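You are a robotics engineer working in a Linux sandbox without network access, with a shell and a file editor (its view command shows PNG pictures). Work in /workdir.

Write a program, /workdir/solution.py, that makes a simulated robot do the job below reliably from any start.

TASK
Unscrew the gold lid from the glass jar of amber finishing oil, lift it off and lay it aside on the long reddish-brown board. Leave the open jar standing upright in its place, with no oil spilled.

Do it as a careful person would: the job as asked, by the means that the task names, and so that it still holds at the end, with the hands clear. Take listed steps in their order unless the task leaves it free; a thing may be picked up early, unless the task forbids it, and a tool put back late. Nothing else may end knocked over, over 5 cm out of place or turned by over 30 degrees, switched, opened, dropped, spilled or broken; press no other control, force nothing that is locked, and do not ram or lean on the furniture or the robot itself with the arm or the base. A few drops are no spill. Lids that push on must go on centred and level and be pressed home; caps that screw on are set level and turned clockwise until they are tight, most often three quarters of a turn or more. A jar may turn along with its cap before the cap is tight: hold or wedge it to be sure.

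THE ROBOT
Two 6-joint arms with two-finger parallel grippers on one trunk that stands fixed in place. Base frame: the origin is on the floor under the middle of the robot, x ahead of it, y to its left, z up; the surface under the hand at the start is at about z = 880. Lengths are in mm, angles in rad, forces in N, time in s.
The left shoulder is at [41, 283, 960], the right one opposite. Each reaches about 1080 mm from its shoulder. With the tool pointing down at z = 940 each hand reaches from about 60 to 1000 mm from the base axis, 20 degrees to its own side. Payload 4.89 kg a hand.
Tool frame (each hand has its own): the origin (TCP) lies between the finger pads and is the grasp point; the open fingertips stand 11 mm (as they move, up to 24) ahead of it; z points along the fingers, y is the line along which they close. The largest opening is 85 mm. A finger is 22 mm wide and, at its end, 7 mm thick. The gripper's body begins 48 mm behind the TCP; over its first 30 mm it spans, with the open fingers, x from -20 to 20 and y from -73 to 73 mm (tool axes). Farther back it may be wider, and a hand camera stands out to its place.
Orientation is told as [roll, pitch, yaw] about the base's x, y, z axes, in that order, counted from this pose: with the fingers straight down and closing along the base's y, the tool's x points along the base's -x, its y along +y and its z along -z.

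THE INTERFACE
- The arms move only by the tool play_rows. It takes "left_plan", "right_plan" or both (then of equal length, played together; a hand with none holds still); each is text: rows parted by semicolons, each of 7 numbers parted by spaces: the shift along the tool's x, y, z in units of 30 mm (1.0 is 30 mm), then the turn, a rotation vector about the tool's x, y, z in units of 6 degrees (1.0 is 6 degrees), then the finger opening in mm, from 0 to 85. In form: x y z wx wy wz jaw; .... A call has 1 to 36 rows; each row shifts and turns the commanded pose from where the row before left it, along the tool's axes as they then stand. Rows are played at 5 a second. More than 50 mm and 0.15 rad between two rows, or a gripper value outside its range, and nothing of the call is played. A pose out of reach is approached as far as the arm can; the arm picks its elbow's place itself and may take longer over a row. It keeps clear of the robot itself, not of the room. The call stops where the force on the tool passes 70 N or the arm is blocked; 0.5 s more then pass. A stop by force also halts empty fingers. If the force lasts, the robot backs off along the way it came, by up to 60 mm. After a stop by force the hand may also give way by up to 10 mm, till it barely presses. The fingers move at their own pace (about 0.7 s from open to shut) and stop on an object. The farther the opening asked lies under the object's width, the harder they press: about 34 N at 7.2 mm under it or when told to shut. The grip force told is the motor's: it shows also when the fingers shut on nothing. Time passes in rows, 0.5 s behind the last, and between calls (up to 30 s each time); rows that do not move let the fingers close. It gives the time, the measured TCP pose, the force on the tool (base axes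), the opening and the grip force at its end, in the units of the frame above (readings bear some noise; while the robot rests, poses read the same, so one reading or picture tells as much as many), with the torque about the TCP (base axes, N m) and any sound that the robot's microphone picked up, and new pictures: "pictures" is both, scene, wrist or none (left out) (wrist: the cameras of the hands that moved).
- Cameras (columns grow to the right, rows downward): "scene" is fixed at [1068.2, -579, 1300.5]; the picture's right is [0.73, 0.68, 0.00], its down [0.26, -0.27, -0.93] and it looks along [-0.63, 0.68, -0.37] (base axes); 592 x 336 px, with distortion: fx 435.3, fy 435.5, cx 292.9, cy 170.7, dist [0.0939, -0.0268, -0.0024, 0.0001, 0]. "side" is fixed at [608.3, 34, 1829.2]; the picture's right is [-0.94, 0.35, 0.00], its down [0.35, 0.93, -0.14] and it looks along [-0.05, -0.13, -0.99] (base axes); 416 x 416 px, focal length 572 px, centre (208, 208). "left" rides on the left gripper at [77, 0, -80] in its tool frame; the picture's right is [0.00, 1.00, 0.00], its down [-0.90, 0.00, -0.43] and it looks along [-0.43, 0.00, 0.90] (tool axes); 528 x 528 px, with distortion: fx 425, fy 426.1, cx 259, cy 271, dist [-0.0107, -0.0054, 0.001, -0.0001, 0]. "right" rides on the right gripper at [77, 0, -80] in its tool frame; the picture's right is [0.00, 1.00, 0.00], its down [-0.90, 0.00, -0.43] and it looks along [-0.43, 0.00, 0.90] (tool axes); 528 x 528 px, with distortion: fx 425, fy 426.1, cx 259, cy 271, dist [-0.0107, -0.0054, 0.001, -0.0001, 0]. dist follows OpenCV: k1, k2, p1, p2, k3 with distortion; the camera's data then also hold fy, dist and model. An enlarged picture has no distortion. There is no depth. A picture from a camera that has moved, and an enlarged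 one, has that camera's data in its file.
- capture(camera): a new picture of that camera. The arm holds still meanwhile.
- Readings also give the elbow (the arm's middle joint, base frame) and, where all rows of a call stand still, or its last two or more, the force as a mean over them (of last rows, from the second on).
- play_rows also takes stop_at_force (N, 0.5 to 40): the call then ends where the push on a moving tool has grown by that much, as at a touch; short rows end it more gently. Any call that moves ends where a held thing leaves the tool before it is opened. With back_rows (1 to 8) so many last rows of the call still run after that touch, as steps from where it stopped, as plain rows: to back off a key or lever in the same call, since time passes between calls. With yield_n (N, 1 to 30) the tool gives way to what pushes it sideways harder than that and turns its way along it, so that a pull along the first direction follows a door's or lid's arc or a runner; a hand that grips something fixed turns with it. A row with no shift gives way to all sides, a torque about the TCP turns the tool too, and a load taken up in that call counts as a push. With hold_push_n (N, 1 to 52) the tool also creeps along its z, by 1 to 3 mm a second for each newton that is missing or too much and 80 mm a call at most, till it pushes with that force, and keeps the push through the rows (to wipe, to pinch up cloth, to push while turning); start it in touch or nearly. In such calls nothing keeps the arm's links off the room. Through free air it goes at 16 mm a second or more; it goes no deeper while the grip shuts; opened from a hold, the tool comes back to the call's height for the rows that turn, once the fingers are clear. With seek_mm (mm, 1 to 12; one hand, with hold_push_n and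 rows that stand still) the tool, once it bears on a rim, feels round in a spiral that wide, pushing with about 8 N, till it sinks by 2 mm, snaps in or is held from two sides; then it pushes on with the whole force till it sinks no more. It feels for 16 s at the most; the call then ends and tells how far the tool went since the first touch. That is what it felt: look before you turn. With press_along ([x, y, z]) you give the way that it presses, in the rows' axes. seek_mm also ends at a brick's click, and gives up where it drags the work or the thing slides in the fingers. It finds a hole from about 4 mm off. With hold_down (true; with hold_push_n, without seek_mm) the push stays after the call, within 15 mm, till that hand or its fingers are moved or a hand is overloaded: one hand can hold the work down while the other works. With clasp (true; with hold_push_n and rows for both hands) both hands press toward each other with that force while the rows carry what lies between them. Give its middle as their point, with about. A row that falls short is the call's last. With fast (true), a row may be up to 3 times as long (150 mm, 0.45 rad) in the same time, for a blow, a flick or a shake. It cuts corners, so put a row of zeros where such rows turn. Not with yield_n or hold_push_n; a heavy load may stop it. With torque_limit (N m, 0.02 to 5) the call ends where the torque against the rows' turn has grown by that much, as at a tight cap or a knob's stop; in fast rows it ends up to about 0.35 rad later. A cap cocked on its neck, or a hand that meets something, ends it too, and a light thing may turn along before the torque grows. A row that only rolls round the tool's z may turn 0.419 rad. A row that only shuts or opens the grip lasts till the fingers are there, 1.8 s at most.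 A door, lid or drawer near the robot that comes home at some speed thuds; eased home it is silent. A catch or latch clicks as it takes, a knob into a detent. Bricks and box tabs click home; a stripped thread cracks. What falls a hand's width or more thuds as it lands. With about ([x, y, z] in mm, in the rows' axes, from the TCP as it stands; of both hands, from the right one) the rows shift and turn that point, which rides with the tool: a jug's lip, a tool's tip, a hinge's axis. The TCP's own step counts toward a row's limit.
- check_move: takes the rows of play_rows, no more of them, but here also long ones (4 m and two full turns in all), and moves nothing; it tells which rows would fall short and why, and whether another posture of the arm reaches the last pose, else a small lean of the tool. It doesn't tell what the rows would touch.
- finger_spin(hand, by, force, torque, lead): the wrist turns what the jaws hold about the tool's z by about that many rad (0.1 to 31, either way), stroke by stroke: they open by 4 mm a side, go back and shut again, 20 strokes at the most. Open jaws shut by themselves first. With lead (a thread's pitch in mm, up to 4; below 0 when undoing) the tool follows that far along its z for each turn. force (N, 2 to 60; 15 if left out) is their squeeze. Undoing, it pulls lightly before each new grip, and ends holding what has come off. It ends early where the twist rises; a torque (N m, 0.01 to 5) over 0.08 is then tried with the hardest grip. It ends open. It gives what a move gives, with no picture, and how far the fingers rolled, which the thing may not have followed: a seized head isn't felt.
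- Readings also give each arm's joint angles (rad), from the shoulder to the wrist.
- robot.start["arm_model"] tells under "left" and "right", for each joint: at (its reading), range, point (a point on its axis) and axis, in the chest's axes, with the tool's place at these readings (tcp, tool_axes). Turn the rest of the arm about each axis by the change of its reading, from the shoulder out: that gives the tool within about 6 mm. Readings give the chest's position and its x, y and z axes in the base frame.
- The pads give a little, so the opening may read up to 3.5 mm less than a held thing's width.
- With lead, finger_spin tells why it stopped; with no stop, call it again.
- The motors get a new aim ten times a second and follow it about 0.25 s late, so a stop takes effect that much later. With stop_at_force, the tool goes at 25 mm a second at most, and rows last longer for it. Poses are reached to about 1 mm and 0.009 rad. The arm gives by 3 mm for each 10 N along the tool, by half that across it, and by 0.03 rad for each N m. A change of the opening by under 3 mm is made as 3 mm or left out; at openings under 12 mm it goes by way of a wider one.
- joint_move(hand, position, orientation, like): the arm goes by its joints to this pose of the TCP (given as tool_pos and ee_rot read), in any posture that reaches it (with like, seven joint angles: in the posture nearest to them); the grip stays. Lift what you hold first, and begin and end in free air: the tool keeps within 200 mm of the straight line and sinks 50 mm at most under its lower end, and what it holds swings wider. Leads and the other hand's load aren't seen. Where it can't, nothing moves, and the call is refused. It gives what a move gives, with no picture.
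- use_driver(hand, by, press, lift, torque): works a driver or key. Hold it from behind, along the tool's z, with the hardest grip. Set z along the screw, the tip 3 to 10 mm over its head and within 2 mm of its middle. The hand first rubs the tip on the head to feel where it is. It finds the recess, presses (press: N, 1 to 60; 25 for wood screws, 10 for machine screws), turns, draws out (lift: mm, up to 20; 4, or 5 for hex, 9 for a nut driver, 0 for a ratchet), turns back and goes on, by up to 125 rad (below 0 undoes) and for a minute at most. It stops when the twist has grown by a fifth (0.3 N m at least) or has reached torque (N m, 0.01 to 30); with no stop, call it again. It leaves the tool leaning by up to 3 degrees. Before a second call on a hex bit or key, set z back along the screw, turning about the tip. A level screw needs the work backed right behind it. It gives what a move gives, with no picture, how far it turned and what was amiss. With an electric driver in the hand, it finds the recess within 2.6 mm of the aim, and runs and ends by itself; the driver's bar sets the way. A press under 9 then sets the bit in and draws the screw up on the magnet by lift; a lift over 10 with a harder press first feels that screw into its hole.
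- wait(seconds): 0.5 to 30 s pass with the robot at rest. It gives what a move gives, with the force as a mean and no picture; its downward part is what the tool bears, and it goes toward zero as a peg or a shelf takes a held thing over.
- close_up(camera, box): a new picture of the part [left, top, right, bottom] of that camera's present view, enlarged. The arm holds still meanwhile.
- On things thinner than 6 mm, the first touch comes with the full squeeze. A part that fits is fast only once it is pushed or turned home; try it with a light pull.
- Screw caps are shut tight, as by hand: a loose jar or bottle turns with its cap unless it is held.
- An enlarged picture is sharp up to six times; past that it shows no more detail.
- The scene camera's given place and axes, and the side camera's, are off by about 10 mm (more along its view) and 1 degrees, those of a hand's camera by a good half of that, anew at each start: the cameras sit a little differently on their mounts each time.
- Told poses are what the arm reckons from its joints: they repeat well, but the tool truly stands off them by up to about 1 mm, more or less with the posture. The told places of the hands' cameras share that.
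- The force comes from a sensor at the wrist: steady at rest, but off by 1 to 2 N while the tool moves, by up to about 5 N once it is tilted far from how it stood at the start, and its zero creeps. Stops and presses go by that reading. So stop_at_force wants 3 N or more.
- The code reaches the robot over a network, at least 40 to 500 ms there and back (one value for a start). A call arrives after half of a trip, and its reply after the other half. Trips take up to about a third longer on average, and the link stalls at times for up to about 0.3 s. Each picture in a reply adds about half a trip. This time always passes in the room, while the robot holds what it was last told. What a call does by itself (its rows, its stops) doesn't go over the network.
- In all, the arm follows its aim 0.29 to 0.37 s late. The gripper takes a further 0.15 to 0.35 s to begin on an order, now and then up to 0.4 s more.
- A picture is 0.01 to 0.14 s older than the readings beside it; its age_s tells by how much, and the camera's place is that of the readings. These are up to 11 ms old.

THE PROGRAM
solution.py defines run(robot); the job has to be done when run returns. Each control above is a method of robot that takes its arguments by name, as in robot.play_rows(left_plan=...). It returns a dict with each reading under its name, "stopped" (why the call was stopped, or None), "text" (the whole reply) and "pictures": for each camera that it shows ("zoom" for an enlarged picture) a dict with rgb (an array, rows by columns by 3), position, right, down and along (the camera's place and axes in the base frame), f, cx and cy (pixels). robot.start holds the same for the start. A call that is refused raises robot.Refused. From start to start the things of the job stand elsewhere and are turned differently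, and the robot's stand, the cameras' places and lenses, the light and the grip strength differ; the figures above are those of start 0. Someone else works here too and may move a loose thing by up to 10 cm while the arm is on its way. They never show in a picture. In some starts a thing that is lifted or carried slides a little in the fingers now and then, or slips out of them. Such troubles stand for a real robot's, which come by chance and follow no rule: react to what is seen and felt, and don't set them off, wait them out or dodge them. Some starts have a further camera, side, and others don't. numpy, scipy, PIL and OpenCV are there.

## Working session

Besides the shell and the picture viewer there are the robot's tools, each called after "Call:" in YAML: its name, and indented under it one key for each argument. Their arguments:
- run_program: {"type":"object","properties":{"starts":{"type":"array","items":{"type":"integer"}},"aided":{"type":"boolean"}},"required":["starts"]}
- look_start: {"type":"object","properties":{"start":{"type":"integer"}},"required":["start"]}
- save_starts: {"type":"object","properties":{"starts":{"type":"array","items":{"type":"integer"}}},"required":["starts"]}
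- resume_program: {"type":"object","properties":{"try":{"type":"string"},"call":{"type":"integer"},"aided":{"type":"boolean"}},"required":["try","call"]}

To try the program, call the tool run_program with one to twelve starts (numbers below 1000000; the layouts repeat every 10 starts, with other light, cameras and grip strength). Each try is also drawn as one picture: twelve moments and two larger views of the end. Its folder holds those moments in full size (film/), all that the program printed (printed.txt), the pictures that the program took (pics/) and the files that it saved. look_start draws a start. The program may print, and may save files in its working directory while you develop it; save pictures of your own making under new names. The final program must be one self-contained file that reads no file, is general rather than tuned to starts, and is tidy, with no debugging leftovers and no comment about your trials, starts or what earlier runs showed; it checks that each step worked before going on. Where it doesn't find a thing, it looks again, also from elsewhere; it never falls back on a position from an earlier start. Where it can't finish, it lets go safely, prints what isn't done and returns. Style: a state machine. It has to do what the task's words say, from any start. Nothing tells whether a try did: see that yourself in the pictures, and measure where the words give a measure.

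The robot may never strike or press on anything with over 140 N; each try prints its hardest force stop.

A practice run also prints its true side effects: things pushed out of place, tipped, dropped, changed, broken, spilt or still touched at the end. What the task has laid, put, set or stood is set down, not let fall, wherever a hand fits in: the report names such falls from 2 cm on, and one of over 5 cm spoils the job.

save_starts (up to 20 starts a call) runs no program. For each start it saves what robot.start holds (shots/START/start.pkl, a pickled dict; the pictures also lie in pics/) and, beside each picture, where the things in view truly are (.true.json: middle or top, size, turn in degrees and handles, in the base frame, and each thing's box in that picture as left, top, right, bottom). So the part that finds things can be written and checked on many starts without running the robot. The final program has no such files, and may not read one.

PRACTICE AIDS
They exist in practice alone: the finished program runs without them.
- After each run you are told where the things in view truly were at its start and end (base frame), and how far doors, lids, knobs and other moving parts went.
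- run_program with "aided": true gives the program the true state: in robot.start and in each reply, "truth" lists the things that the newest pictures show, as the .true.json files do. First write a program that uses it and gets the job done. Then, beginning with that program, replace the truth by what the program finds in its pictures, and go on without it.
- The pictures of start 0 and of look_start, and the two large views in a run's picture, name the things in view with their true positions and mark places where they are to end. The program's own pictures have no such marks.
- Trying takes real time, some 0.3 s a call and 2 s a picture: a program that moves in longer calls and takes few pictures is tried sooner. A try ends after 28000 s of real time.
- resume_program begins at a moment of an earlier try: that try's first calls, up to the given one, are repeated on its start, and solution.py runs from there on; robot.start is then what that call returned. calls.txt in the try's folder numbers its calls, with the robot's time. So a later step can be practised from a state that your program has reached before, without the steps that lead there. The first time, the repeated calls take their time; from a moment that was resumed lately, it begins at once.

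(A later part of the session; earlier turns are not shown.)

Call:
run_program:
  starts: [10,11,12,13,14,15,16,17,18,19]

```text
start 10: the program ran to its end; ended at 122 s after 66 calls; force stops 0; side effects: none; picture: runs/006_start10/film.png
truly, at the start (base frame, mm): finishing oil jar middle [703.0, 0.0, 935.0], turned 61.0 degrees; cherry board middle [704.0, -173.0, 889.0], turned 45.0 degrees; waxing block middle [580.0, 170.0, 892.0], turned 45.0 degrees; oil jar lid middle [703.0, 0.0, 986.0], turned 61.0 degrees; oil dish middle [449.0, 11.0, 895.0], turned 45.0 degrees
truly, at the end (base frame, mm): finishing oil jar middle [704.0, 1.0, 935.0], turned 62.0 degrees; cherry board middle [704.0, -173.0, 889.0], turned 45.0 degrees; oil jar lid middle [691.0, -186.0, 906.0], turned -156.0 degrees; waxing block middle [580.0, 170.0, 892.0], turned 45.0 degrees; rough-faced maple board middle [781.0, -251.0, 891.0], turned 45.0 degrees; oil dish middle [449.0, 11.0, 895.0], turned 45.0 degrees; oiling block middle [764.0, -410.0, 893.0], turned 135.0 degrees; top finishing chest drawer middle [697.0, -251.0, 748.0], slid to 0.0 (shut 0.0, open 373.0); beeswax block middle [961.0, -212.0, 893.0], turned 135.0 degrees; cotton rag middle [965.0, -421.0, 883.0], its own corners [[786.0, -424.0, 881.0], [958.0, -594.0, 882.0], [1141.0, -417.0, 881.0], [969.0, -242.0, 880.0]], 96% lying open
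truly, parts that move: top finishing chest drawer slides from 0 (shut) to 373 (open) mm: 0 at the start, 0 to 0 on the way, 0 at the end; second finishing chest drawer slides from 0 (shut) to 373 (open) mm: 0 at the start, 0 to 0 on the way, 0 at the end
Done: the lid lies on the board and the open jar stands in its place.

start 11: the program ran to its end; ended at 113 s after 67 calls; force stops 0; side effects: none; picture: runs/006_start11/film.png
truly, at the start (base frame, mm): finishing oil jar middle [576.0, -79.0, 935.0], turned -137.0 degrees; cherry board middle [704.0, -103.0, 889.0], turned 45.0 degrees; waxing block middle [580.0, 240.0, 892.0], turned 45.0 degrees; oil dish middle [449.0, 81.0, 895.0], turned 45.0 degrees; oil jar lid middle [576.0, -79.0, 986.0], turned -137.0 degrees; oiling block middle [764.0, -339.0, 893.0], turned 135.0 degrees; rough-faced maple board middle [781.0, -180.0, 891.0], turned 45.0 degrees
truly, at the end (base frame, mm): finishing oil jar middle [576.0, -79.0, 935.0], turned -137.0 degrees; cherry board middle [704.0, -103.0, 889.0], turned 45.0 degrees; oil jar lid middle [757.0, -48.0, 906.0], turned -1.0 degrees; oil dish middle [449.0, 81.0, 895.0], turned 45.0 degrees; rough-faced maple board middle [781.0, -180.0, 891.0], turned 45.0 degrees; beeswax block middle [961.0, -142.0, 893.0], turned 135.0 degrees; waxing block middle [580.0, 240.0, 892.0], turned 45.0 degrees; top finishing chest drawer middle [697.0, -180.0, 748.0], slid to 0.0 (shut 0.0, open 373.0); oiling block middle [764.0, -339.0, 893.0], turned 135.0 degrees; cotton rag middle [965.0, -350.0, 883.0], its own corners [[786.0, -354.0, 881.0], [958.0, -523.0, 882.0], [1141.0, -346.0, 881.0], [969.0, -171.0, 880.0]], 96% lying open
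truly, parts that move: top finishing chest drawer slides from 0 (shut) to 373 (open) mm: 0 at the start, 0 to 0 on the way, 0 at the end
Done: the lid lies on the board and the open jar stands in its place.

start 12: the program ran to its end; ended at 146 s after 75 calls; force stops 0; side effects: none; picture: runs/006_start12/film.png
truly, at the start (base frame, mm): finishing oil jar middle [525.0, -42.0, 935.0], turned -167.0 degrees; cherry board middle [653.0, -79.0, 889.0], turned 43.0 degrees; waxing block middle [580.0, 240.0, 892.0], turned 45.0 degrees; oil jar lid middle [525.0, -42.0, 986.0], turned -167.0 degrees; oil dish middle [449.0, 81.0, 895.0], turned 45.0 degrees; oiling block middle [764.0, -339.0, 893.0], turned 135.0 degrees; rough-faced maple board middle [781.0, -180.0, 891.0], turned 45.0 degrees
truly, at the end (base frame, mm): finishing oil jar middle [526.0, -43.0, 935.0], turned -164.0 degrees; cherry board middle [653.0, -79.0, 889.0], turned 43.0 degrees; oil jar lid middle [715.0, -22.0, 906.0], turned 38.0 degrees; oil dish middle [449.0, 81.0, 895.0], turned 45.0 degrees; rough-faced maple board middle [781.0, -180.0, 891.0], turned 45.0 degrees; waxing block middle [580.0, 240.0, 892.0], turned 45.0 degrees; beeswax block middle [961.0, -142.0, 893.0], turned 135.0 degrees; top finishing chest drawer middle [697.0, -180.0, 748.0], slid to 0.0 (shut 0.0, open 373.0); oiling block middle [764.0, -339.0, 893.0], turned 135.0 degrees; cotton rag middle [965.0, -350.0, 883.0], its own corners [[786.0, -354.0, 881.0], [958.0, -523.0, 882.0], [1141.0, -346.0, 881.0], [969.0, -171.0, 880.0]], 96% lying open
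truly, parts that move: top finishing chest drawer slides from 0 (shut) to 373 (open) mm: 0 at the start, 0 to 0 on the way, 0 at the end
Done: the lid lies on the board and the open jar stands in its place.

start 13: the program ran to its end; ended at 115 s after 65 calls; force stops 0; side effects: none; picture: runs/006_start13/film.png
truly, at the start (base frame, mm): finishing oil jar middle [635.0, 49.0, 935.0], turned 108.0 degrees; cherry board middle [632.0, -235.0, 889.0], turned -129.0 degrees; waxing block middle [580.0, 170.0, 892.0], turned 45.0 degrees; oil jar lid middle [635.0, 49.0, 986.0], turned 108.0 degrees; oil dish middle [449.0, 11.0, 895.0], turned 45.0 degrees; rough-faced maple board middle [781.0, -251.0, 891.0], turned 45.0 degrees; oiling block middle [764.0, -410.0, 893.0], turned 135.0 degrees
truly, at the end (base frame, mm): finishing oil jar middle [636.0, 50.0, 935.0], turned 108.0 degrees; cherry board middle [632.0, -235.0, 889.0], turned -129.0 degrees; oil jar lid middle [634.0, -232.0, 906.0], turned -115.0 degrees; waxing block middle [580.0, 170.0, 892.0], turned 45.0 degrees; oil dish middle [449.0, 11.0, 895.0], turned 45.0 degrees; rough-faced maple board middle [781.0, -251.0, 891.0], turned 45.0 degrees; oiling block middle [764.0, -410.0, 893.0], turned 135.0 degrees; top finishing chest drawer middle [697.0, -251.0, 748.0], slid to 0.0 (shut 0.0, open 373.0); beeswax block middle [961.0, -212.0, 893.0], turned 135.0 degrees; cotton rag middle [965.0, -421.0, 883.0], its own corners [[786.0, -424.0, 881.0], [958.0, -594.0, 882.0], [1141.0, -417.0, 881.0], [969.0, -242.0, 880.0]], 96% lying open
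truly, parts that move: top finishing chest drawer slides from 0 (shut) to 373 (open) mm: 0 at the start, 0 to 0 on the way, 0 at the end
Done: the lid lies on the board and the open jar stands in its place.

start 14: the program ran to its end; ended at 127 s after 66 calls; force stops 0; side effects: none; picture: runs/006_start14/film.png
truly, at the start (base frame, mm): finishing oil jar middle [526.0, -86.0, 935.0], turned -46.0 degrees; cherry board middle [739.0, -138.0, 889.0], turned 45.0 degrees; oil jar lid middle [526.0, -86.0, 986.0], turned -46.0 degrees; oil dish middle [484.0, 46.0, 895.0], turned 45.0 degrees; waxing block middle [615.0, 205.0, 892.0], turned 45.0 degrees
truly, at the end (base frame, mm): finishing oil jar middle [527.0, -86.0, 935.0], turned -45.0 degrees; cherry board middle [739.0, -138.0, 889.0], turned 45.0 degrees; oil jar lid middle [736.0, -142.0, 906.0], turned 102.0 degrees; oil dish middle [484.0, 46.0, 895.0], turned 45.0 degrees; rough-faced maple board middle [817.0, -216.0, 891.0], turned 45.0 degrees; oiling block middle [799.0, -375.0, 893.0], turned 135.0 degrees; top finishing chest drawer middle [732.0, -215.0, 748.0], slid to 0.0 (shut 0.0, open 373.0); beeswax block middle [997.0, -177.0, 893.0], turned 135.0 degrees; waxing block middle [615.0, 205.0, 892.0], turned 45.0 degrees; cotton rag middle [1000.0, -386.0, 883.0], its own corners [[821.0, -389.0, 881.0], [993.0, -559.0, 882.0], [1177.0, -381.0, 881.0], [1004.0, -207.0, 880.0]], 96% lying open
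truly, parts that move: top finishing chest drawer slides from 0 (shut) to 373 (open) mm: 0 at the start, 0 to 0 on the way, 0 at the end
Done: the lid lies on the board and the open jar stands in its place.

start 15: the program ran to its end; ended at 128 s after 73 calls; force stops 0; side effects: none; picture: runs/006_start15/film.png
truly, at the start (base frame, mm): finishing oil jar middle [710.0, 225.0, 935.0], turned 80.0 degrees; cherry board middle [739.0, -67.0, 889.0], turned 45.0 degrees; waxing block middle [615.0, 276.0, 892.0], turned 45.0 degrees; oil jar lid middle [710.0, 225.0, 986.0], turned 80.0 degrees; oil dish middle [484.0, 117.0, 895.0], turned 45.0 degrees; rough-faced maple board middle [817.0, -145.0, 891.0], turned 45.0 degrees
truly, at the end (base frame, mm): finishing oil jar middle [709.0, 226.0, 935.0], turned 81.0 degrees; cherry board middle [739.0, -67.0, 889.0], turned 45.0 degrees; oil jar lid middle [738.0, -69.0, 906.0], turned -30.0 degrees; rough-faced maple board middle [817.0, -145.0, 891.0], turned 45.0 degrees; oiling block middle [799.0, -304.0, 893.0], turned 135.0 degrees; top finishing chest drawer middle [732.0, -145.0, 748.0], slid to 0.0 (shut 0.0, open 373.0); beeswax block middle [997.0, -106.0, 893.0], turned 135.0 degrees; oil dish middle [484.0, 117.0, 895.0], turned 45.0 degrees; cotton rag middle [1001.0, -315.0, 883.0], its own corners [[821.0, -318.0, 881.0], [993.0, -488.0, 882.0], [1177.0, -311.0, 881.0], [1004.0, -136.0, 880.0]], 96% lying open; waxing block middle [615.0, 276.0, 892.0], turned 45.0 degrees
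truly, parts that move: top finishing chest drawer slides from 0 (shut) to 373 (open) mm: 0 at the start, 0 to 0 on the way, 0 at the end
  setback: the left hand was stopped: stopped in row 1 (left hand): the held thing left the tool; the commanded pose is now the measured one
Done: the lid lies on the board and the open jar stands in its place.

start 16: the program ran to its end; ended at 129 s after 66 calls; force stops 0; side effects: none; picture: runs/006_start16/film.png
truly, at the start (base frame, mm): finishing oil jar middle [450.0, -78.0, 935.0], turned -10.0 degrees; cherry board middle [706.0, -16.0, 889.0], turned -128.0 degrees; waxing block middle [580.0, 240.0, 892.0], turned 45.0 degrees; oil dish middle [449.0, 81.0, 895.0], turned 45.0 degrees; oil jar lid middle [450.0, -78.0, 986.0], turned -10.0 degrees; oiling block middle [764.0, -339.0, 893.0], turned 135.0 degrees; rough-faced maple board middle [781.0, -180.0, 891.0], turned 45.0 degrees
truly, at the end (base frame, mm): finishing oil jar middle [450.0, -80.0, 935.0], turned -11.0 degrees; cherry board middle [706.0, -16.0, 889.0], turned -128.0 degrees; oil jar lid middle [705.0, -17.0, 906.0], turned 147.0 degrees; oil dish middle [449.0, 81.0, 895.0], turned 45.0 degrees; rough-faced maple board middle [781.0, -180.0, 891.0], turned 45.0 degrees; beeswax block middle [961.0, -141.0, 893.0], turned 135.0 degrees; waxing block middle [580.0, 240.0, 892.0], turned 45.0 degrees; top finishing chest drawer middle [697.0, -180.0, 748.0], slid to 0.0 (shut 0.0, open 373.0); cotton rag middle [965.0, -350.0, 883.0], its own corners [[786.0, -354.0, 881.0], [958.0, -523.0, 882.0], [1142.0, -346.0, 881.0], [969.0, -171.0, 880.0]], 96% lying open
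truly, parts that move: top finishing chest drawer slides from 0 (shut) to 373 (open) mm: 0 at the start, 0 to 0 on the way, 0 at the end
Done: the lid lies on the board and the open jar stands in its place.

start 17: the program ran to its end; ended at 112 s after 64 calls; force stops 0; side effects: none; picture: runs/006_start17/film.png
truly, at the start (base frame, mm): finishing oil jar middle [415.0, -37.0, 935.0], turned -51.0 degrees; cherry board middle [683.0, -78.0, 889.0], turned -154.0 degrees; waxing block middle [580.0, 240.0, 892.0], turned 45.0 degrees; oil jar lid middle [415.0, -37.0, 986.0], turned -51.0 degrees; oil dish middle [449.0, 81.0, 895.0], turned 45.0 degrees; oiling block middle [764.0, -339.0, 893.0], turned 135.0 degrees
truly, at the end (base frame, mm): finishing oil jar middle [415.0, -38.0, 935.0], turned -51.0 degrees; cherry board middle [683.0, -78.0, 889.0], turned -153.0 degrees; oil jar lid middle [690.0, -76.0, 906.0], turned 77.0 degrees; rough-faced maple board middle [781.0, -180.0, 891.0], turned 45.0 degrees; oil dish middle [449.0, 81.0, 895.0], turned 45.0 degrees; oiling block middle [764.0, -339.0, 893.0], turned 135.0 degrees; top finishing chest drawer middle [697.0, -180.0, 748.0], slid to 0.0 (shut 0.0, open 373.0); beeswax block middle [961.0, -141.0, 893.0], turned 135.0 degrees; waxing block middle [580.0, 240.0, 892.0], turned 45.0 degrees; cotton rag middle [965.0, -350.0, 883.0], its own corners [[786.0, -354.0, 881.0], [958.0, -523.0, 882.0], [1142.0, -346.0, 881.0], [969.0, -171.0, 880.0]], 96% lying open
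truly, parts that move: top finishing chest drawer slides from 0 (shut) to 373 (open) mm: 0 at the start, 0 to 0 on the way, 0 at the end; second finishing chest drawer slides from 0 (shut) to 373 (open) mm: 0 at the start, 0 to 0 on the way, 0 at the end
Done: the lid lies on the board and the open jar stands in its place.

start 18: the program ran to its end; ended at 132 s after 68 calls; force stops 0; side effects: none; picture: runs/006_start18/film.png
truly, at the start (base frame, mm): finishing oil jar middle [591.0, -88.0, 935.0], turned -6.0 degrees; cherry board middle [709.0, -158.0, 889.0], turned 40.0 degrees; oil dish middle [484.0, 46.0, 895.0], turned 45.0 degrees; oil jar lid middle [591.0, -88.0, 986.0], turned -6.0 degrees; waxing block middle [615.0, 205.0, 892.0], turned 45.0 degrees; oiling block middle [799.0, -375.0, 893.0], turned 135.0 degrees; rough-faced maple board middle [817.0, -216.0, 891.0], turned 45.0 degrees
truly, at the end (base frame, mm): finishing oil jar middle [591.0, -89.0, 935.0], turned -7.0 degrees; cherry board middle [709.0, -158.0, 889.0], turned 40.0 degrees; oil jar lid middle [764.0, -113.0, 906.0], turned 144.0 degrees; oil dish middle [484.0, 46.0, 895.0], turned 45.0 degrees; rough-faced maple board middle [817.0, -216.0, 891.0], turned 45.0 degrees; beeswax block middle [997.0, -177.0, 893.0], turned 135.0 degrees; waxing block middle [615.0, 205.0, 892.0], turned 45.0 degrees; oiling block middle [799.0, -375.0, 893.0], turned 135.0 degrees; top finishing chest drawer middle [732.0, -215.0, 748.0], slid to 0.0 (shut 0.0, open 373.0); cotton rag middle [1000.0, -386.0, 883.0], its own corners [[821.0, -389.0, 881.0], [993.0, -559.0, 882.0], [1177.0, -381.0, 881.0], [1004.0, -207.0, 880.0]], 96% lying open
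truly, parts that move: top finishing chest drawer slides from 0 (shut) to 373 (open) mm: 0 at the start, 0 to 0 on the way, 0 at the end
Done: the lid lies on the board and the open jar stands in its place.

start 19: the program ran to its end; ended at 121 s after 67 calls; force stops 0; side effects: none; picture: runs/006_start19/film.png
truly, at the start (base frame, mm): finishing oil jar middle [610.0, 27.0, 935.0], turned 101.0 degrees; cherry board middle [687.0, -105.0, 889.0], turned 60.0 degrees; oil jar lid middle [610.0, 27.0, 986.0], turned 101.0 degrees; waxing block middle [580.0, 170.0, 892.0], turned 45.0 degrees; oil dish middle [449.0, 11.0, 895.0], turned 45.0 degrees
truly, at the end (base frame, mm): finishing oil jar middle [611.0, 28.0, 935.0], turned 102.0 degrees; cherry board middle [687.0, -105.0, 889.0], turned 60.0 degrees; oil jar lid middle [670.0, -136.0, 906.0], turned -105.0 degrees; oil dish middle [449.0, 11.0, 895.0], turned 45.0 degrees; waxing block middle [580.0, 170.0, 892.0], turned 45.0 degrees; rough-faced maple board middle [781.0, -251.0, 891.0], turned 45.0 degrees; oiling block middle [764.0, -410.0, 893.0], turned 135.0 degrees; beeswax block middle [961.0, -212.0, 893.0], turned 135.0 degrees; cotton rag middle [965.0, -421.0, 883.0], its own corners [[786.0, -424.0, 881.0], [958.0, -594.0, 882.0], [1141.0, -417.0, 881.0], [969.0, -242.0, 880.0]], 96% lying open
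truly, parts that move: top finishing chest drawer slides from 0 (shut) to 373 (open) mm: 0 at the start, 0 to 0 on the way, 0 at the end
Done: the lid lies on the board and the open jar stands in its place.
```

```bash
cd /workdir; ls; ls runs | head -50; cat runs/006_start15/log.txt; cat runs/006_start15/calls.txt
```

```text
__pycache__
dev
pics
runs
shots
solution.py
start0
002_start0
003_start0
003_start1
003_start2
003_start3
003_start4
003_start5
003_start6
003_start7
003_start8
003_start9
004_start0
004_start5
005_start1
005_start2
005_start3
005_start4
005_start6
005_start7
005_start8
005_start9
006_start10
006_start11
006_start12
006_start13
006_start14
006_start15
006_start16
006_start17
006_start18
006_start19
[   0.0 s] survey
  jar near [700. 232.], board near [731. -63.]
  DBG survey 0.8303223848342896 352.0424033127519 Wall(normal=array([0.7 , 0.71, 0.  ]), offset=784.7431009042009)
[   4.3 s] take_places
  the right hand holds, the left hand turns
[   9.5 s] measure_jar
  DBG calib [708.9 224.9  -2.8  -4.1  -2.1] 0.11
  jar at [708.9 224.9]
[  20.0 s] hold_jar
  DBG held [707.9 226.2 993. ] [708.6 225.3 945. ] 67.5 34.6
[  31.5 s] unscrew
  DBG stroke [708.4 226.2 999. ] [0.7 0.1 0.3] [-0.06  0.06 -0.07] 67.2 34.0 pull 7.2 rise 1.9
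  DBG stroke [708.  226.5 999.4] [ 2.3 -0.3 -0.8] [-0.07  0.03 -0.03] 67.2 34.2 pull 7.2 rise 1.7
  DBG stroke [ 708.5  226.4 1000.2] [0.6 0.2 0.3] [-0.05 -0.03 -0.06] 68.3 34.8 pull 8.2 rise 2.1
  DBG stroke [ 708.4  226.7 1001.4] [ 0.8  0.2 -0.4] [-0.11 -0.01  0.  ] 67.5 34.8 pull 0.3 rise 5.1
  the lid is free after 280 degrees
[  89.2 s] lift_lid
[  91.4 s] release_jar
  DBG likeness 0.99785143
[  98.0 s] carry_lid
  DBG inhand (array([-2.7, -0.5,  6.6]), 0.8916666666666667) 67.5
  DBG piece Board(centre=array([736.93, -67.81, 899.  ]), axis=array([0.71, 0.71, 0.  ]), length=94.3987552884041)
[ 102.9 s] set_down
  setback: the left hand was stopped: stopped in row 1 (left hand): the held thing left the tool; the commanded pose is now the measured one
[ 105.2 s] regroup
[ 109.6 s] find_lid
  lid near [740. -68. 904.]
[ 119.8 s] check_lid
  DBG check Disc(centre=array([737.39, -69.03, 914.43]), share=1.0) Board(centre=array([766.82, -38.59, 899.  ]), axis=array([0.7 , 0.71, 0.  ]), length=278.06784969037864)
  the lid lies on the board, 0 mm from its middle line
Done: the lid lies on the board and the open jar stands in its place.
1 2.1 s play_rows
2 4.3 s play_rows
3 4.4 s capture
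4 4.6 s capture
5 9.5 s joint_move
6 12.9 s play_rows
7 13.0 s capture
8 16.5 s play_rows
9 16.6 s capture
10 20.0 s play_rows
11 20.1 s capture
12 21.4 s play_rows
13 23.6 s play_rows
14 23.6 s capture
15 24.0 s capture
16 25.4 s play_rows
17 25.5 s capture
18 27.2 s play_rows
19 27.3 s capture
20 29.1 s play_rows
21 29.2 s capture
22 31.5 s play_rows
23 31.6 s capture
24 33.7 s play_rows
25 36.0 s play_rows
26 37.0 s play_rows
27 38.0 s play_rows
28 39.4 s play_rows
29 41.3 s play_rows
30 44.1 s play_rows
31 46.0 s play_rows
32 47.4 s play_rows
33 49.4 s play_rows
34 51.9 s play_rows
35 52.9 s play_rows
36 54.3 s play_rows
37 56.2 s play_rows
38 59.0 s play_rows
39 61.0 s play_rows
40 62.4 s play_rows
41 64.1 s play_rows
42 66.7 s play_rows
43 68.0 s play_rows
44 70.0 s play_rows
45 72.8 s play_rows
46 74.8 s play_rows
47 76.1 s play_rows
48 77.9 s play_rows
49 80.4 s play_rows
50 81.8 s play_rows
51 84.5 s play_rows
52 87.2 s play_rows
53 89.2 s play_rows
54 91.4 s play_rows
55 93.3 s play_rows
56 96.1 s play_rows
57 96.2 s capture
58 98.0 s play_rows
59 99.6 s play_rows
60 102.9 s play_rows
61 103.0 s capture
62 104.8 s play_rows
63 105.2 s play_rows
64 108.0 s play_rows
65 109.6 s play_rows
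66 111.8 s play_rows
67 115.6 s joint_move
68 119.8 s play_rows
69 119.9 s capture
70 120.0 s capture
71 125.7 s play_rows
72 125.8 s capture
73 127.5 s play_rows
```

```bash
cd /workdir; cat dev/src/00_head.py dev/src/10_geom.py dev/src/20_see.py
```

```text
"""Unscrew the gold lid from the oil jar and lay it on the reddish-brown board.

One hand holds the jar from the side, where it stands. The other undoes the
lid from above, stroke by stroke, lifts it off and sets it down by feel. The
jar, the board and the wall are found with the hand cameras, and which hand
does what follows from where they are. Lengths are in mm, angles in rad.
"""
from collections import namedtuple

import cv2
import numpy as np
from scipy import ndimage
from scipy.spatial.distance import cdist
from scipy.spatial.transform import Rotation

# The things of the job.
BENCH_Z = 880.0
CLUTTER_Z = BENCH_Z + 32        # boards, blocks and the dish stay below this
LID_Z = BENCH_Z + 113           # top of the lid on the shut jar
LID_RADIUS = 34.0
RIM_RADIUS = 33.5               # of the bevelled rim that shows in pictures
LID_HEIGHT = 14.0
BOARD_Z = BENCH_Z + 19
BOARD_LENGTH = 360.0
BOARD_WIDTH = 80.0

UP = TOOL_Z = np.array([0.0, 0.0, 1.0])
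TOOL_DOWN = np.diag([-1.0, 1.0, -1.0])

# How the hands take them.
OPEN, SHUT = 85.0, 0.0
HOLD_Z = BENCH_Z + 65           # where the jar is held
HOLD_TILT = 0.21                # keeps the holding wrist over the clutter
STAND_OFF = 140.0               # the holding hand comes down this far from the jar
WAIT_Z = LID_Z + 50             # and waits at this height till then
GRIP_ABOVE = 5.0                # TCP over the lid's top, so the pads cover its skirt
LOOK_ABOVE = 127.0              # TCP over whatever is measured
CARRY_Z = LID_Z + 33            # TCP, with the lid clear over the jar's mouth
PULL = 4.5                      # the lift that tries whether the lid is free
ARM_GIVE = 0.3                  # mm for each N along the tool
THREAD_LEAD = 3.2 / (2 * np.pi)
HALF_STROKE = np.radians(35)    # more would bring the fingers to the other hand's camera
MOST_TURN = 6 * np.pi


class Trouble(Exception):
    """A step did not go as it should."""


# ---------------------------------------------------------------- geometry

def unit(v):
    return np.asarray(v, float) / np.linalg.norm(v)


def heading(angle):
    return np.array([np.cos(angle), np.sin(angle), 0.0])


def bearing(v):
    return np.arctan2(v[1], v[0])


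def wrap(angle):
    return (angle + np.pi) % (2 * np.pi) - np.pi


def at_height(point, z):
    return np.array([point[0], point[1], z], float)


def apart(a, b):
    """Distance between two points, seen from above."""
    return np.hypot(a[0] - b[0], a[1] - b[1])


def turn(axis, angle):
    x, y, z = axis
    k = np.array([[0, -z, y], [z, 0, -x], [-y, x, 0]])
    return np.eye(3) + np.sin(angle) * k + (1 - np.cos(angle)) * k @ k


def rotvec(matrix):
    return Rotation.from_matrix(matrix).as_rotvec()


def overhead(angle):
    """Fingers straight down, with the camera standing out toward that bearing."""
    return turn(UP, angle - np.pi) @ TOOL_DOWN


def sideways(angle):
    """Fingers nearly level along that bearing, with the camera on top."""
    z = heading(angle) * np.cos(HOLD_TILT) - UP * np.sin(HOLD_TILT)
    x = heading(angle) * np.sin(HOLD_TILT) + UP * np.cos(HOLD_TILT)
    return np.column_stack([x, np.cross(z, x), z])


def beside(jar, angle, back, z):
    """The holding hand's place, that far back from the jar along its way in."""
    return at_height(jar, z) - back * heading(angle)


def string_of_balls(a, b, radius, count):
    return np.column_stack([np.linspace(a, b, count), np.full(count, radius)])


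def gap(balls, others):
    """The least distance between two sets of balls (x, y, z, radius)."""
    return (cdist(balls[:, :3], others[:, :3]) - balls[:, 3:] - others[:, 3]).min()


# ------------------------------------------------------------------ seeing

Wall = namedtuple("Wall", "normal offset")
Board = namedtuple("Board", "centre axis length")
Disc = namedtuple("Disc", "centre share")


class View:
    """A hand camera's picture, as brightness, redness and blueness.

    The tones are logarithms, and the two colours are counted from the bench's
    wood, which takes out the exposure and the camera's colour cast.
    """

    def __init__(self, picture, shift=0.0, wood=None):
        self.origin = np.asarray(picture["position"], float) + shift
        self.axes = np.array([picture[k] for k in ("right", "down", "along")], float)
        self.focal = np.array([picture["f"], picture.get("fy", picture["f"])], float)
        self.middle = np.array([picture["cx"], picture["cy"]], float)
        self.dist = np.asarray(picture.get("dist", np.zeros(5)), float)
        red, green, blue = np.log(picture["rgb"].astype(np.float32) + 8).transpose(2, 0, 1)
        tone = np.dstack([green, red - green, blue - green])
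        self.wood = self.wood_tone(tone) if wood is None else wood
        self.tone = tone - self.wood

    @staticmethod
    def wood_tone(tone):
        """The usual colour of the warm pixels in the middle of the picture."""
        rows, cols = tone.shape[:2]
        part = cv2.blur(tone, (5, 5))[rows // 8:rows * 5 // 8, cols // 5:cols * 4 // 5]
        warmth = part[..., 1] - part[..., 2]
        wood = np.median(part[warmth > np.percentile(warmth, 75) - 0.25], axis=0)
        return wood * np.float32([0, 1, 1])

    def project(self, points):
        local = (points - self.origin) @ self.axes.T
        depth = np.maximum(local[..., 2], 1e-3)
        x, y = local[..., 0] / depth, local[..., 1] / depth
        k1, k2, p1, p2, k3 = self.dist
        r2 = np.minimum(x * x + y * y, 2.0)
        radial = 1 + r2 * (k1 + r2 * (k2 + r2 * k3))
        bent = np.stack([x * radial + 2 * p1 * x * y + p2 * (r2 + 2 * x * x),
                         y * radial + 2 * p2 * x * y + p1 * (r2 + 2 * y * y)], -1)
        return np.where((r2 < 2.0)[..., None], bent * self.focal + self.middle, -99.0)

    def rays(self, pixels):
        """Directions through these pixels, in the camera's axes."""
        flat = ((pixels - self.middle) / self.focal).reshape(-1, 1, 2)
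        straight = cv2.undistortPoints(flat, np.eye(3), self.dist).reshape(-1, 2)
        return np.column_stack([straight, np.ones(len(straight))])

    def cast(self, pixels, z):
        """Where these pixels lie on the level plane at height z."""
        rays = self.rays(pixels) @ self.axes
        return self.origin + rays * (z - self.origin[2]) / np.minimum(rays[:, 2:], -0.05)

    def level_with(self, point, z):
        """The point at height z on the line of sight to this point."""
        return self.origin + (point - self.origin) * (z - self.origin[2]) / (point[2] - self.origin[2])

    def sample(self, points):
        """The tones at a grid of points, and which of them are in the picture."""
        pixels = self.project(points).astype(np.float32)
        limit = np.array(self.tone.shape[1::-1]) - 2
        inside = ((pixels >= 1) & (pixels <= limit)).all(-1)
        tones = cv2.remap(self.tone, pixels, None, cv2.INTER_LINEAR,
                          borderMode=cv2.BORDER_REPLICATE)
        return tones, inside


def level_grid(centre, half, step):
    ticks = np.arange(-int(half / step), int(half / step) + 1) * step
    x, y = np.meshgrid(ticks, ticks)
    return centre + np.dstack([x, y, np.zeros_like(x)])


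EDGE_WEIGHTS = np.float32([1.0, 3.0, 2.5])


def is_gold(tones):
    red, blue = tones[..., 1], tones[..., 2]
    return (red + blue < -0.05) & (red < 0.045) & (blue > -0.27) & (blue < 0.1)


def lid_scores(view, grid, step, radii):
    """For each radius, how much each grid point looks like a gold disc's middle."""
    tones, inside = view.sample(grid)
    smooth = cv2.GaussianBlur(tones, (0, 0), 1.0)
    gy, gx = np.gradient(smooth * EDGE_WEIGHTS, axis=(0, 1))
    weight = inside / ((gx * gx + gy * gy).sum(-1) + 0.025 ** 2)
    straight, slanted = (gx * gx - gy * gy).sum(-1) * weight, (2 * gx * gy).sum(-1) * weight
    gold = (is_gold(cv2.GaussianBlur(tones, (0, 0), 2.0)) & inside).astype(np.float32)
    scores = []
    for radius in np.asarray(radii) / step:
        y, x = np.mgrid[(slice(-int(radius) - 3, int(radius) + 4),) * 2]
        ring = np.exp(-0.5 * (np.hypot(x, y) - radius) ** 2)
        ring = ring / ring.sum() * np.exp(2j * np.arctan2(y, x))
        face = np.hypot(x, y) < 0.85 * radius
        rim = (cv2.filter2D(straight, -1, ring.real, borderType=cv2.BORDER_CONSTANT)
               + cv2.filter2D(slanted, -1, ring.imag, borderType=cv2.BORDER_CONSTANT))
        colour = cv2.filter2D(gold, -1, face / face.sum(), borderType=cv2.BORDER_CONSTANT)
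        scores.append(rim * (0.4 + 0.6 * colour))
    return np.array(scores)


def lid_candidates(views, centre, least=0.3):
    """Places on centre's level that look like the lid in these views, best first."""
    step = 1.5
    grid = level_grid(centre, 520, step)
    radii = RIM_RADIUS * np.array([0.98, 1.02])
    maps = np.array([lid_scores(view, grid, step, radii).max(0) for view in views])
    near = np.array([ndimage.maximum_filter(m, 25) for m in maps])
    total = 0.6 * maps.max(0) + 0.4 * near.mean(0)
    peaks = np.argwhere((total == ndimage.maximum_filter(total, 41)) & (total > least))
    found = [Disc(grid[i, j], float(total[i, j])) for i, j in peaks]
    return sorted(found, key=lambda disc: -disc.share)[:3]


def fit_lid(view, guess, reach, scales=(0.94, 1.06)):
    """Measure the middle of the lid's top near guess; its size gives its height.

    Returns a Disc with the share of the rim that was seen, or None.
    """
    step = 0.8
    grid = level_grid(guess, reach + RIM_RADIUS * scales[1] + 5, step)
    radii = np.arange(RIM_RADIUS * scales[0], RIM_RADIUS * scales[1], step)
    scores = lid_scores(view, grid, step, radii)
    k, i, j = np.unravel_index(scores.argmax(), scores.shape)
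    if scores[k, i, j] < 0.35:
        return None
    centre, radius = grid[i, j], radii[k]
    spokes = np.array([heading(a) for a in np.linspace(0, 2 * np.pi, 120, endpoint=False)])
    design = np.column_stack([spokes[:, :2], np.ones(len(spokes))])
    for band in (3.0, 2.0):
        ticks = np.arange(-band - 2, band + 2.01, 0.1)
        tones, inside = view.sample(centre + spokes[:, None] * (radius + ticks)[:, None])
        slope = ndimage.gaussian_filter(tones * EDGE_WEIGHTS, (0.7, 5, 0), order=(0, 1, 0))
        slope = np.linalg.norm(slope, axis=-1) * (np.abs(ticks) <= band) / 0.1
        miss = ticks[slope.argmax(1)]
        seen = inside.all(1) & (slope.max(1) > 0.04)
        change = np.zeros(3)
        for _ in range(8):
            weight = seen / np.hypot(1, (miss - design @ change) / 0.6)
            change = np.linalg.lstsq(design * weight[:, None], miss * weight, rcond=None)[0]
        centre, radius = centre + at_height(change, 0), radius + change[2]
    share = np.mean(seen & (np.abs(miss - design @ change) < 1.2))
    if share < 0.5:
        return None
    return Disc(view.origin + (centre - view.origin) * RIM_RADIUS / radius, share)


def true_up(sightings):
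    """The jar's place and the camera's error, from the lid seen at several turns of the hand.

    Each sighting (view, lid, tool rotation) is off by the same error in tool
    axes. Returns None if the sightings do not agree.
    """
    level = np.mean([lid[2] for _, lid, _ in sightings])
    system = np.vstack([np.hstack([-np.eye(3, 2), tool]) for _, _, tool in sightings])
    wanted = np.concatenate([LID_Z * UP - view.level_with(lid, level) for view, lid, _ in sightings])
    answer = np.linalg.lstsq(system, wanted, rcond=None)[0]
    print("  DBG calib", answer.round(1), np.abs(system @ answer - wanted).max().round(2))  # DBG
    if np.abs(system @ answer - wanted).max() > 1.5:
        return None
    return at_height(answer, LID_Z), answer[2:]


def find_board(view, least_length):
    """The middle line of as much of the reddish-brown board's top as shows."""
    step = 1.5
    grid = level_grid(view.cast(view.middle[None], BOARD_Z)[0], 560, step)
    tones, inside = view.sample(grid)
    tones = cv2.GaussianBlur(tones, (0, 0), 1.0)
    red = inside & (tones[..., 1] > 0.14) & (tones[..., 1] + 0.7 * tones[..., 2] > 0.07)
    red = ndimage.binary_opening(ndimage.binary_fill_holes(red), iterations=3)
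    labels, count = ndimage.label(red)
    areas = np.bincount(labels.ravel())[1:]
    for label in np.argsort(-areas)[:min(count, 3)] + 1:
        points = grid[labels == label]
        _, (a, b), angle = cv2.minAreaRect(points[:, :2].astype(np.float32))
        if max(a, b) < least_length or not 60 < min(a, b) < 115:
            continue
        axis = heading(np.radians(angle + (0 if a > b else 90)))
        board = board_line(view, points, axis)
        if board is not None and least_length <= board.length < BOARD_LENGTH + 50:
            return board
    return None


def best_board(views):
    """The board from the first of these views that shows about all of it, else most."""
    boards = [board for board in (find_board(view, 200) for view in views) if board]
    return max(boards, key=lambda board: min(board.length, BOARD_LENGTH - 15), default=None)


def board_line(view, points, axis):
    """Fit the board's middle line to the slices where both long edges show."""
    across = np.cross(UP, axis)
    along, side = (points - view.origin) @ axis, (points - view.origin) @ across
    # A side face that is turned to the camera shows too, down to the bench.
    foot = (view.origin[2] - BENCH_Z) / (view.origin[2] - BOARD_Z)

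    def top_span(values):
        return max(values.min(), values.min() * foot), min(values.max(), values.max() * foot)

    slices = []
    for start in np.arange(along.min(), along.max(), 6.0):
        part = side[(along >= start) & (along < start + 6)]
        low, high = top_span(part) if len(part) else (0, 0)
        if abs(high - low - BOARD_WIDTH) < 9:
            slices.append((start + 3, (low + high) / 2, high - low))
    if len(slices) < 8:
        return None
    slices = np.array(slices)
    slices = slices[np.abs(slices[:, 2] - np.median(slices[:, 2])) <= max(2.5, slices[:, 2].std())]
    slope, offset = np.polyfit(slices[:, 0], slices[:, 1], 1)
    first, last = top_span(along)
    half_way = (first + last) / 2
    centre = view.origin + axis * half_way + across * (offset + slope * half_way)
    return Board(at_height(centre, BOARD_Z), unit(axis + slope * across), last - first)


def jar_profile(view, jar, margin=0):
    """The tones on an upright plane through the jar's glass, facing the camera."""
    across = np.cross(UP, heading(bearing(jar - view.origin)))
    side, up = np.meshgrid(np.arange(-44.0 - margin, 45 + margin), np.arange(-10.0 - margin, 80 + margin))
    tones, _ = view.sample(at_height(jar, BENCH_Z) + side[..., None] * across + up[..., None] * UP)
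    return cv2.GaussianBlur(tones * EDGE_WEIGHTS, (0, 0), 1.5)


def finger_room(view, lid, angle):
    """How much of where the fingers would come down looks like what the lid lies on."""
    along, out = np.meshgrid(np.arange(-14.0, 15, 2), np.r_[-58.0:-45:2, 46:59:2])
    spots = along[..., None] * heading(angle) + out[..., None] * heading(angle + np.pi / 2)
    tones, inside = view.sample(np.vstack([lid + spots + up * UP for up in (-LID_HEIGHT, 8)]))
    free = (np.abs(tones[..., 1]) < 0.07) & (np.abs(tones[..., 2]) < 0.1)
    if lid[2] - LID_HEIGHT > BOARD_Z - 7:
        free = np.where(tones[..., 1] > 0.14, 1.0, 0.6 * free)
    return np.mean(np.where(inside, free, 0.5))


def find_wall(view):
    """The wall behind the bench: the longest line with wood before it and none beyond.

    Returns the wall and the number of pixels that bear it out, or None.
    """
    tones = cv2.GaussianBlur(view.tone, (0, 0), 1.5)
    wood = cv2.medianBlur((tones[..., 2] - tones[..., 1] < 0.17).astype(np.uint8), 7) > 0
    border = wood & ~ndimage.binary_erosion(wood, border_value=1)
    pixels = np.argwhere(border)[:, ::-1].astype(float)
    if len(pixels) < 100:
        return None
    edge = view.cast(pixels, BENCH_Z)
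    area = view.cast(np.argwhere(wood[::6, ::6])[:, ::-1] * 6.0, BENCH_Z)
    best = None
    for angle in np.radians(np.arange(-135, 135, 0.5)):
        normal = heading(angle)
        offset, votes = commonest(edge @ normal, 8.0)
        if votes > (best[1] if best else 100) and np.mean(area @ normal > offset + 15) < 0.03:
            best = Wall(normal, offset), votes
    if best is None:
        return None
    (normal, offset), votes = best
    # The bench stands off the wall; the line where the floor ends tells how far.
    gaps = view.cast(pixels, 0.0) @ normal - offset
    gaps = gaps[(np.abs(edge @ normal - offset) > 12) & (gaps > 0) & (gaps < 120)]
    gap, seen = commonest(gaps, 14.0) if len(gaps) else (0.0, 0)
    return Wall(normal, offset + (gap if seen > 40 else 0.0)), votes + 10 * seen


def commonest(values, width):
    """The mean of the fullest window of that width, and how many values it holds."""
    values = np.sort(values)
    counts = np.searchsorted(values, values + width) - np.arange(len(values))
    first = counts.argmax()
    return values[first:first + counts[first]].mean(), counts[first]
```

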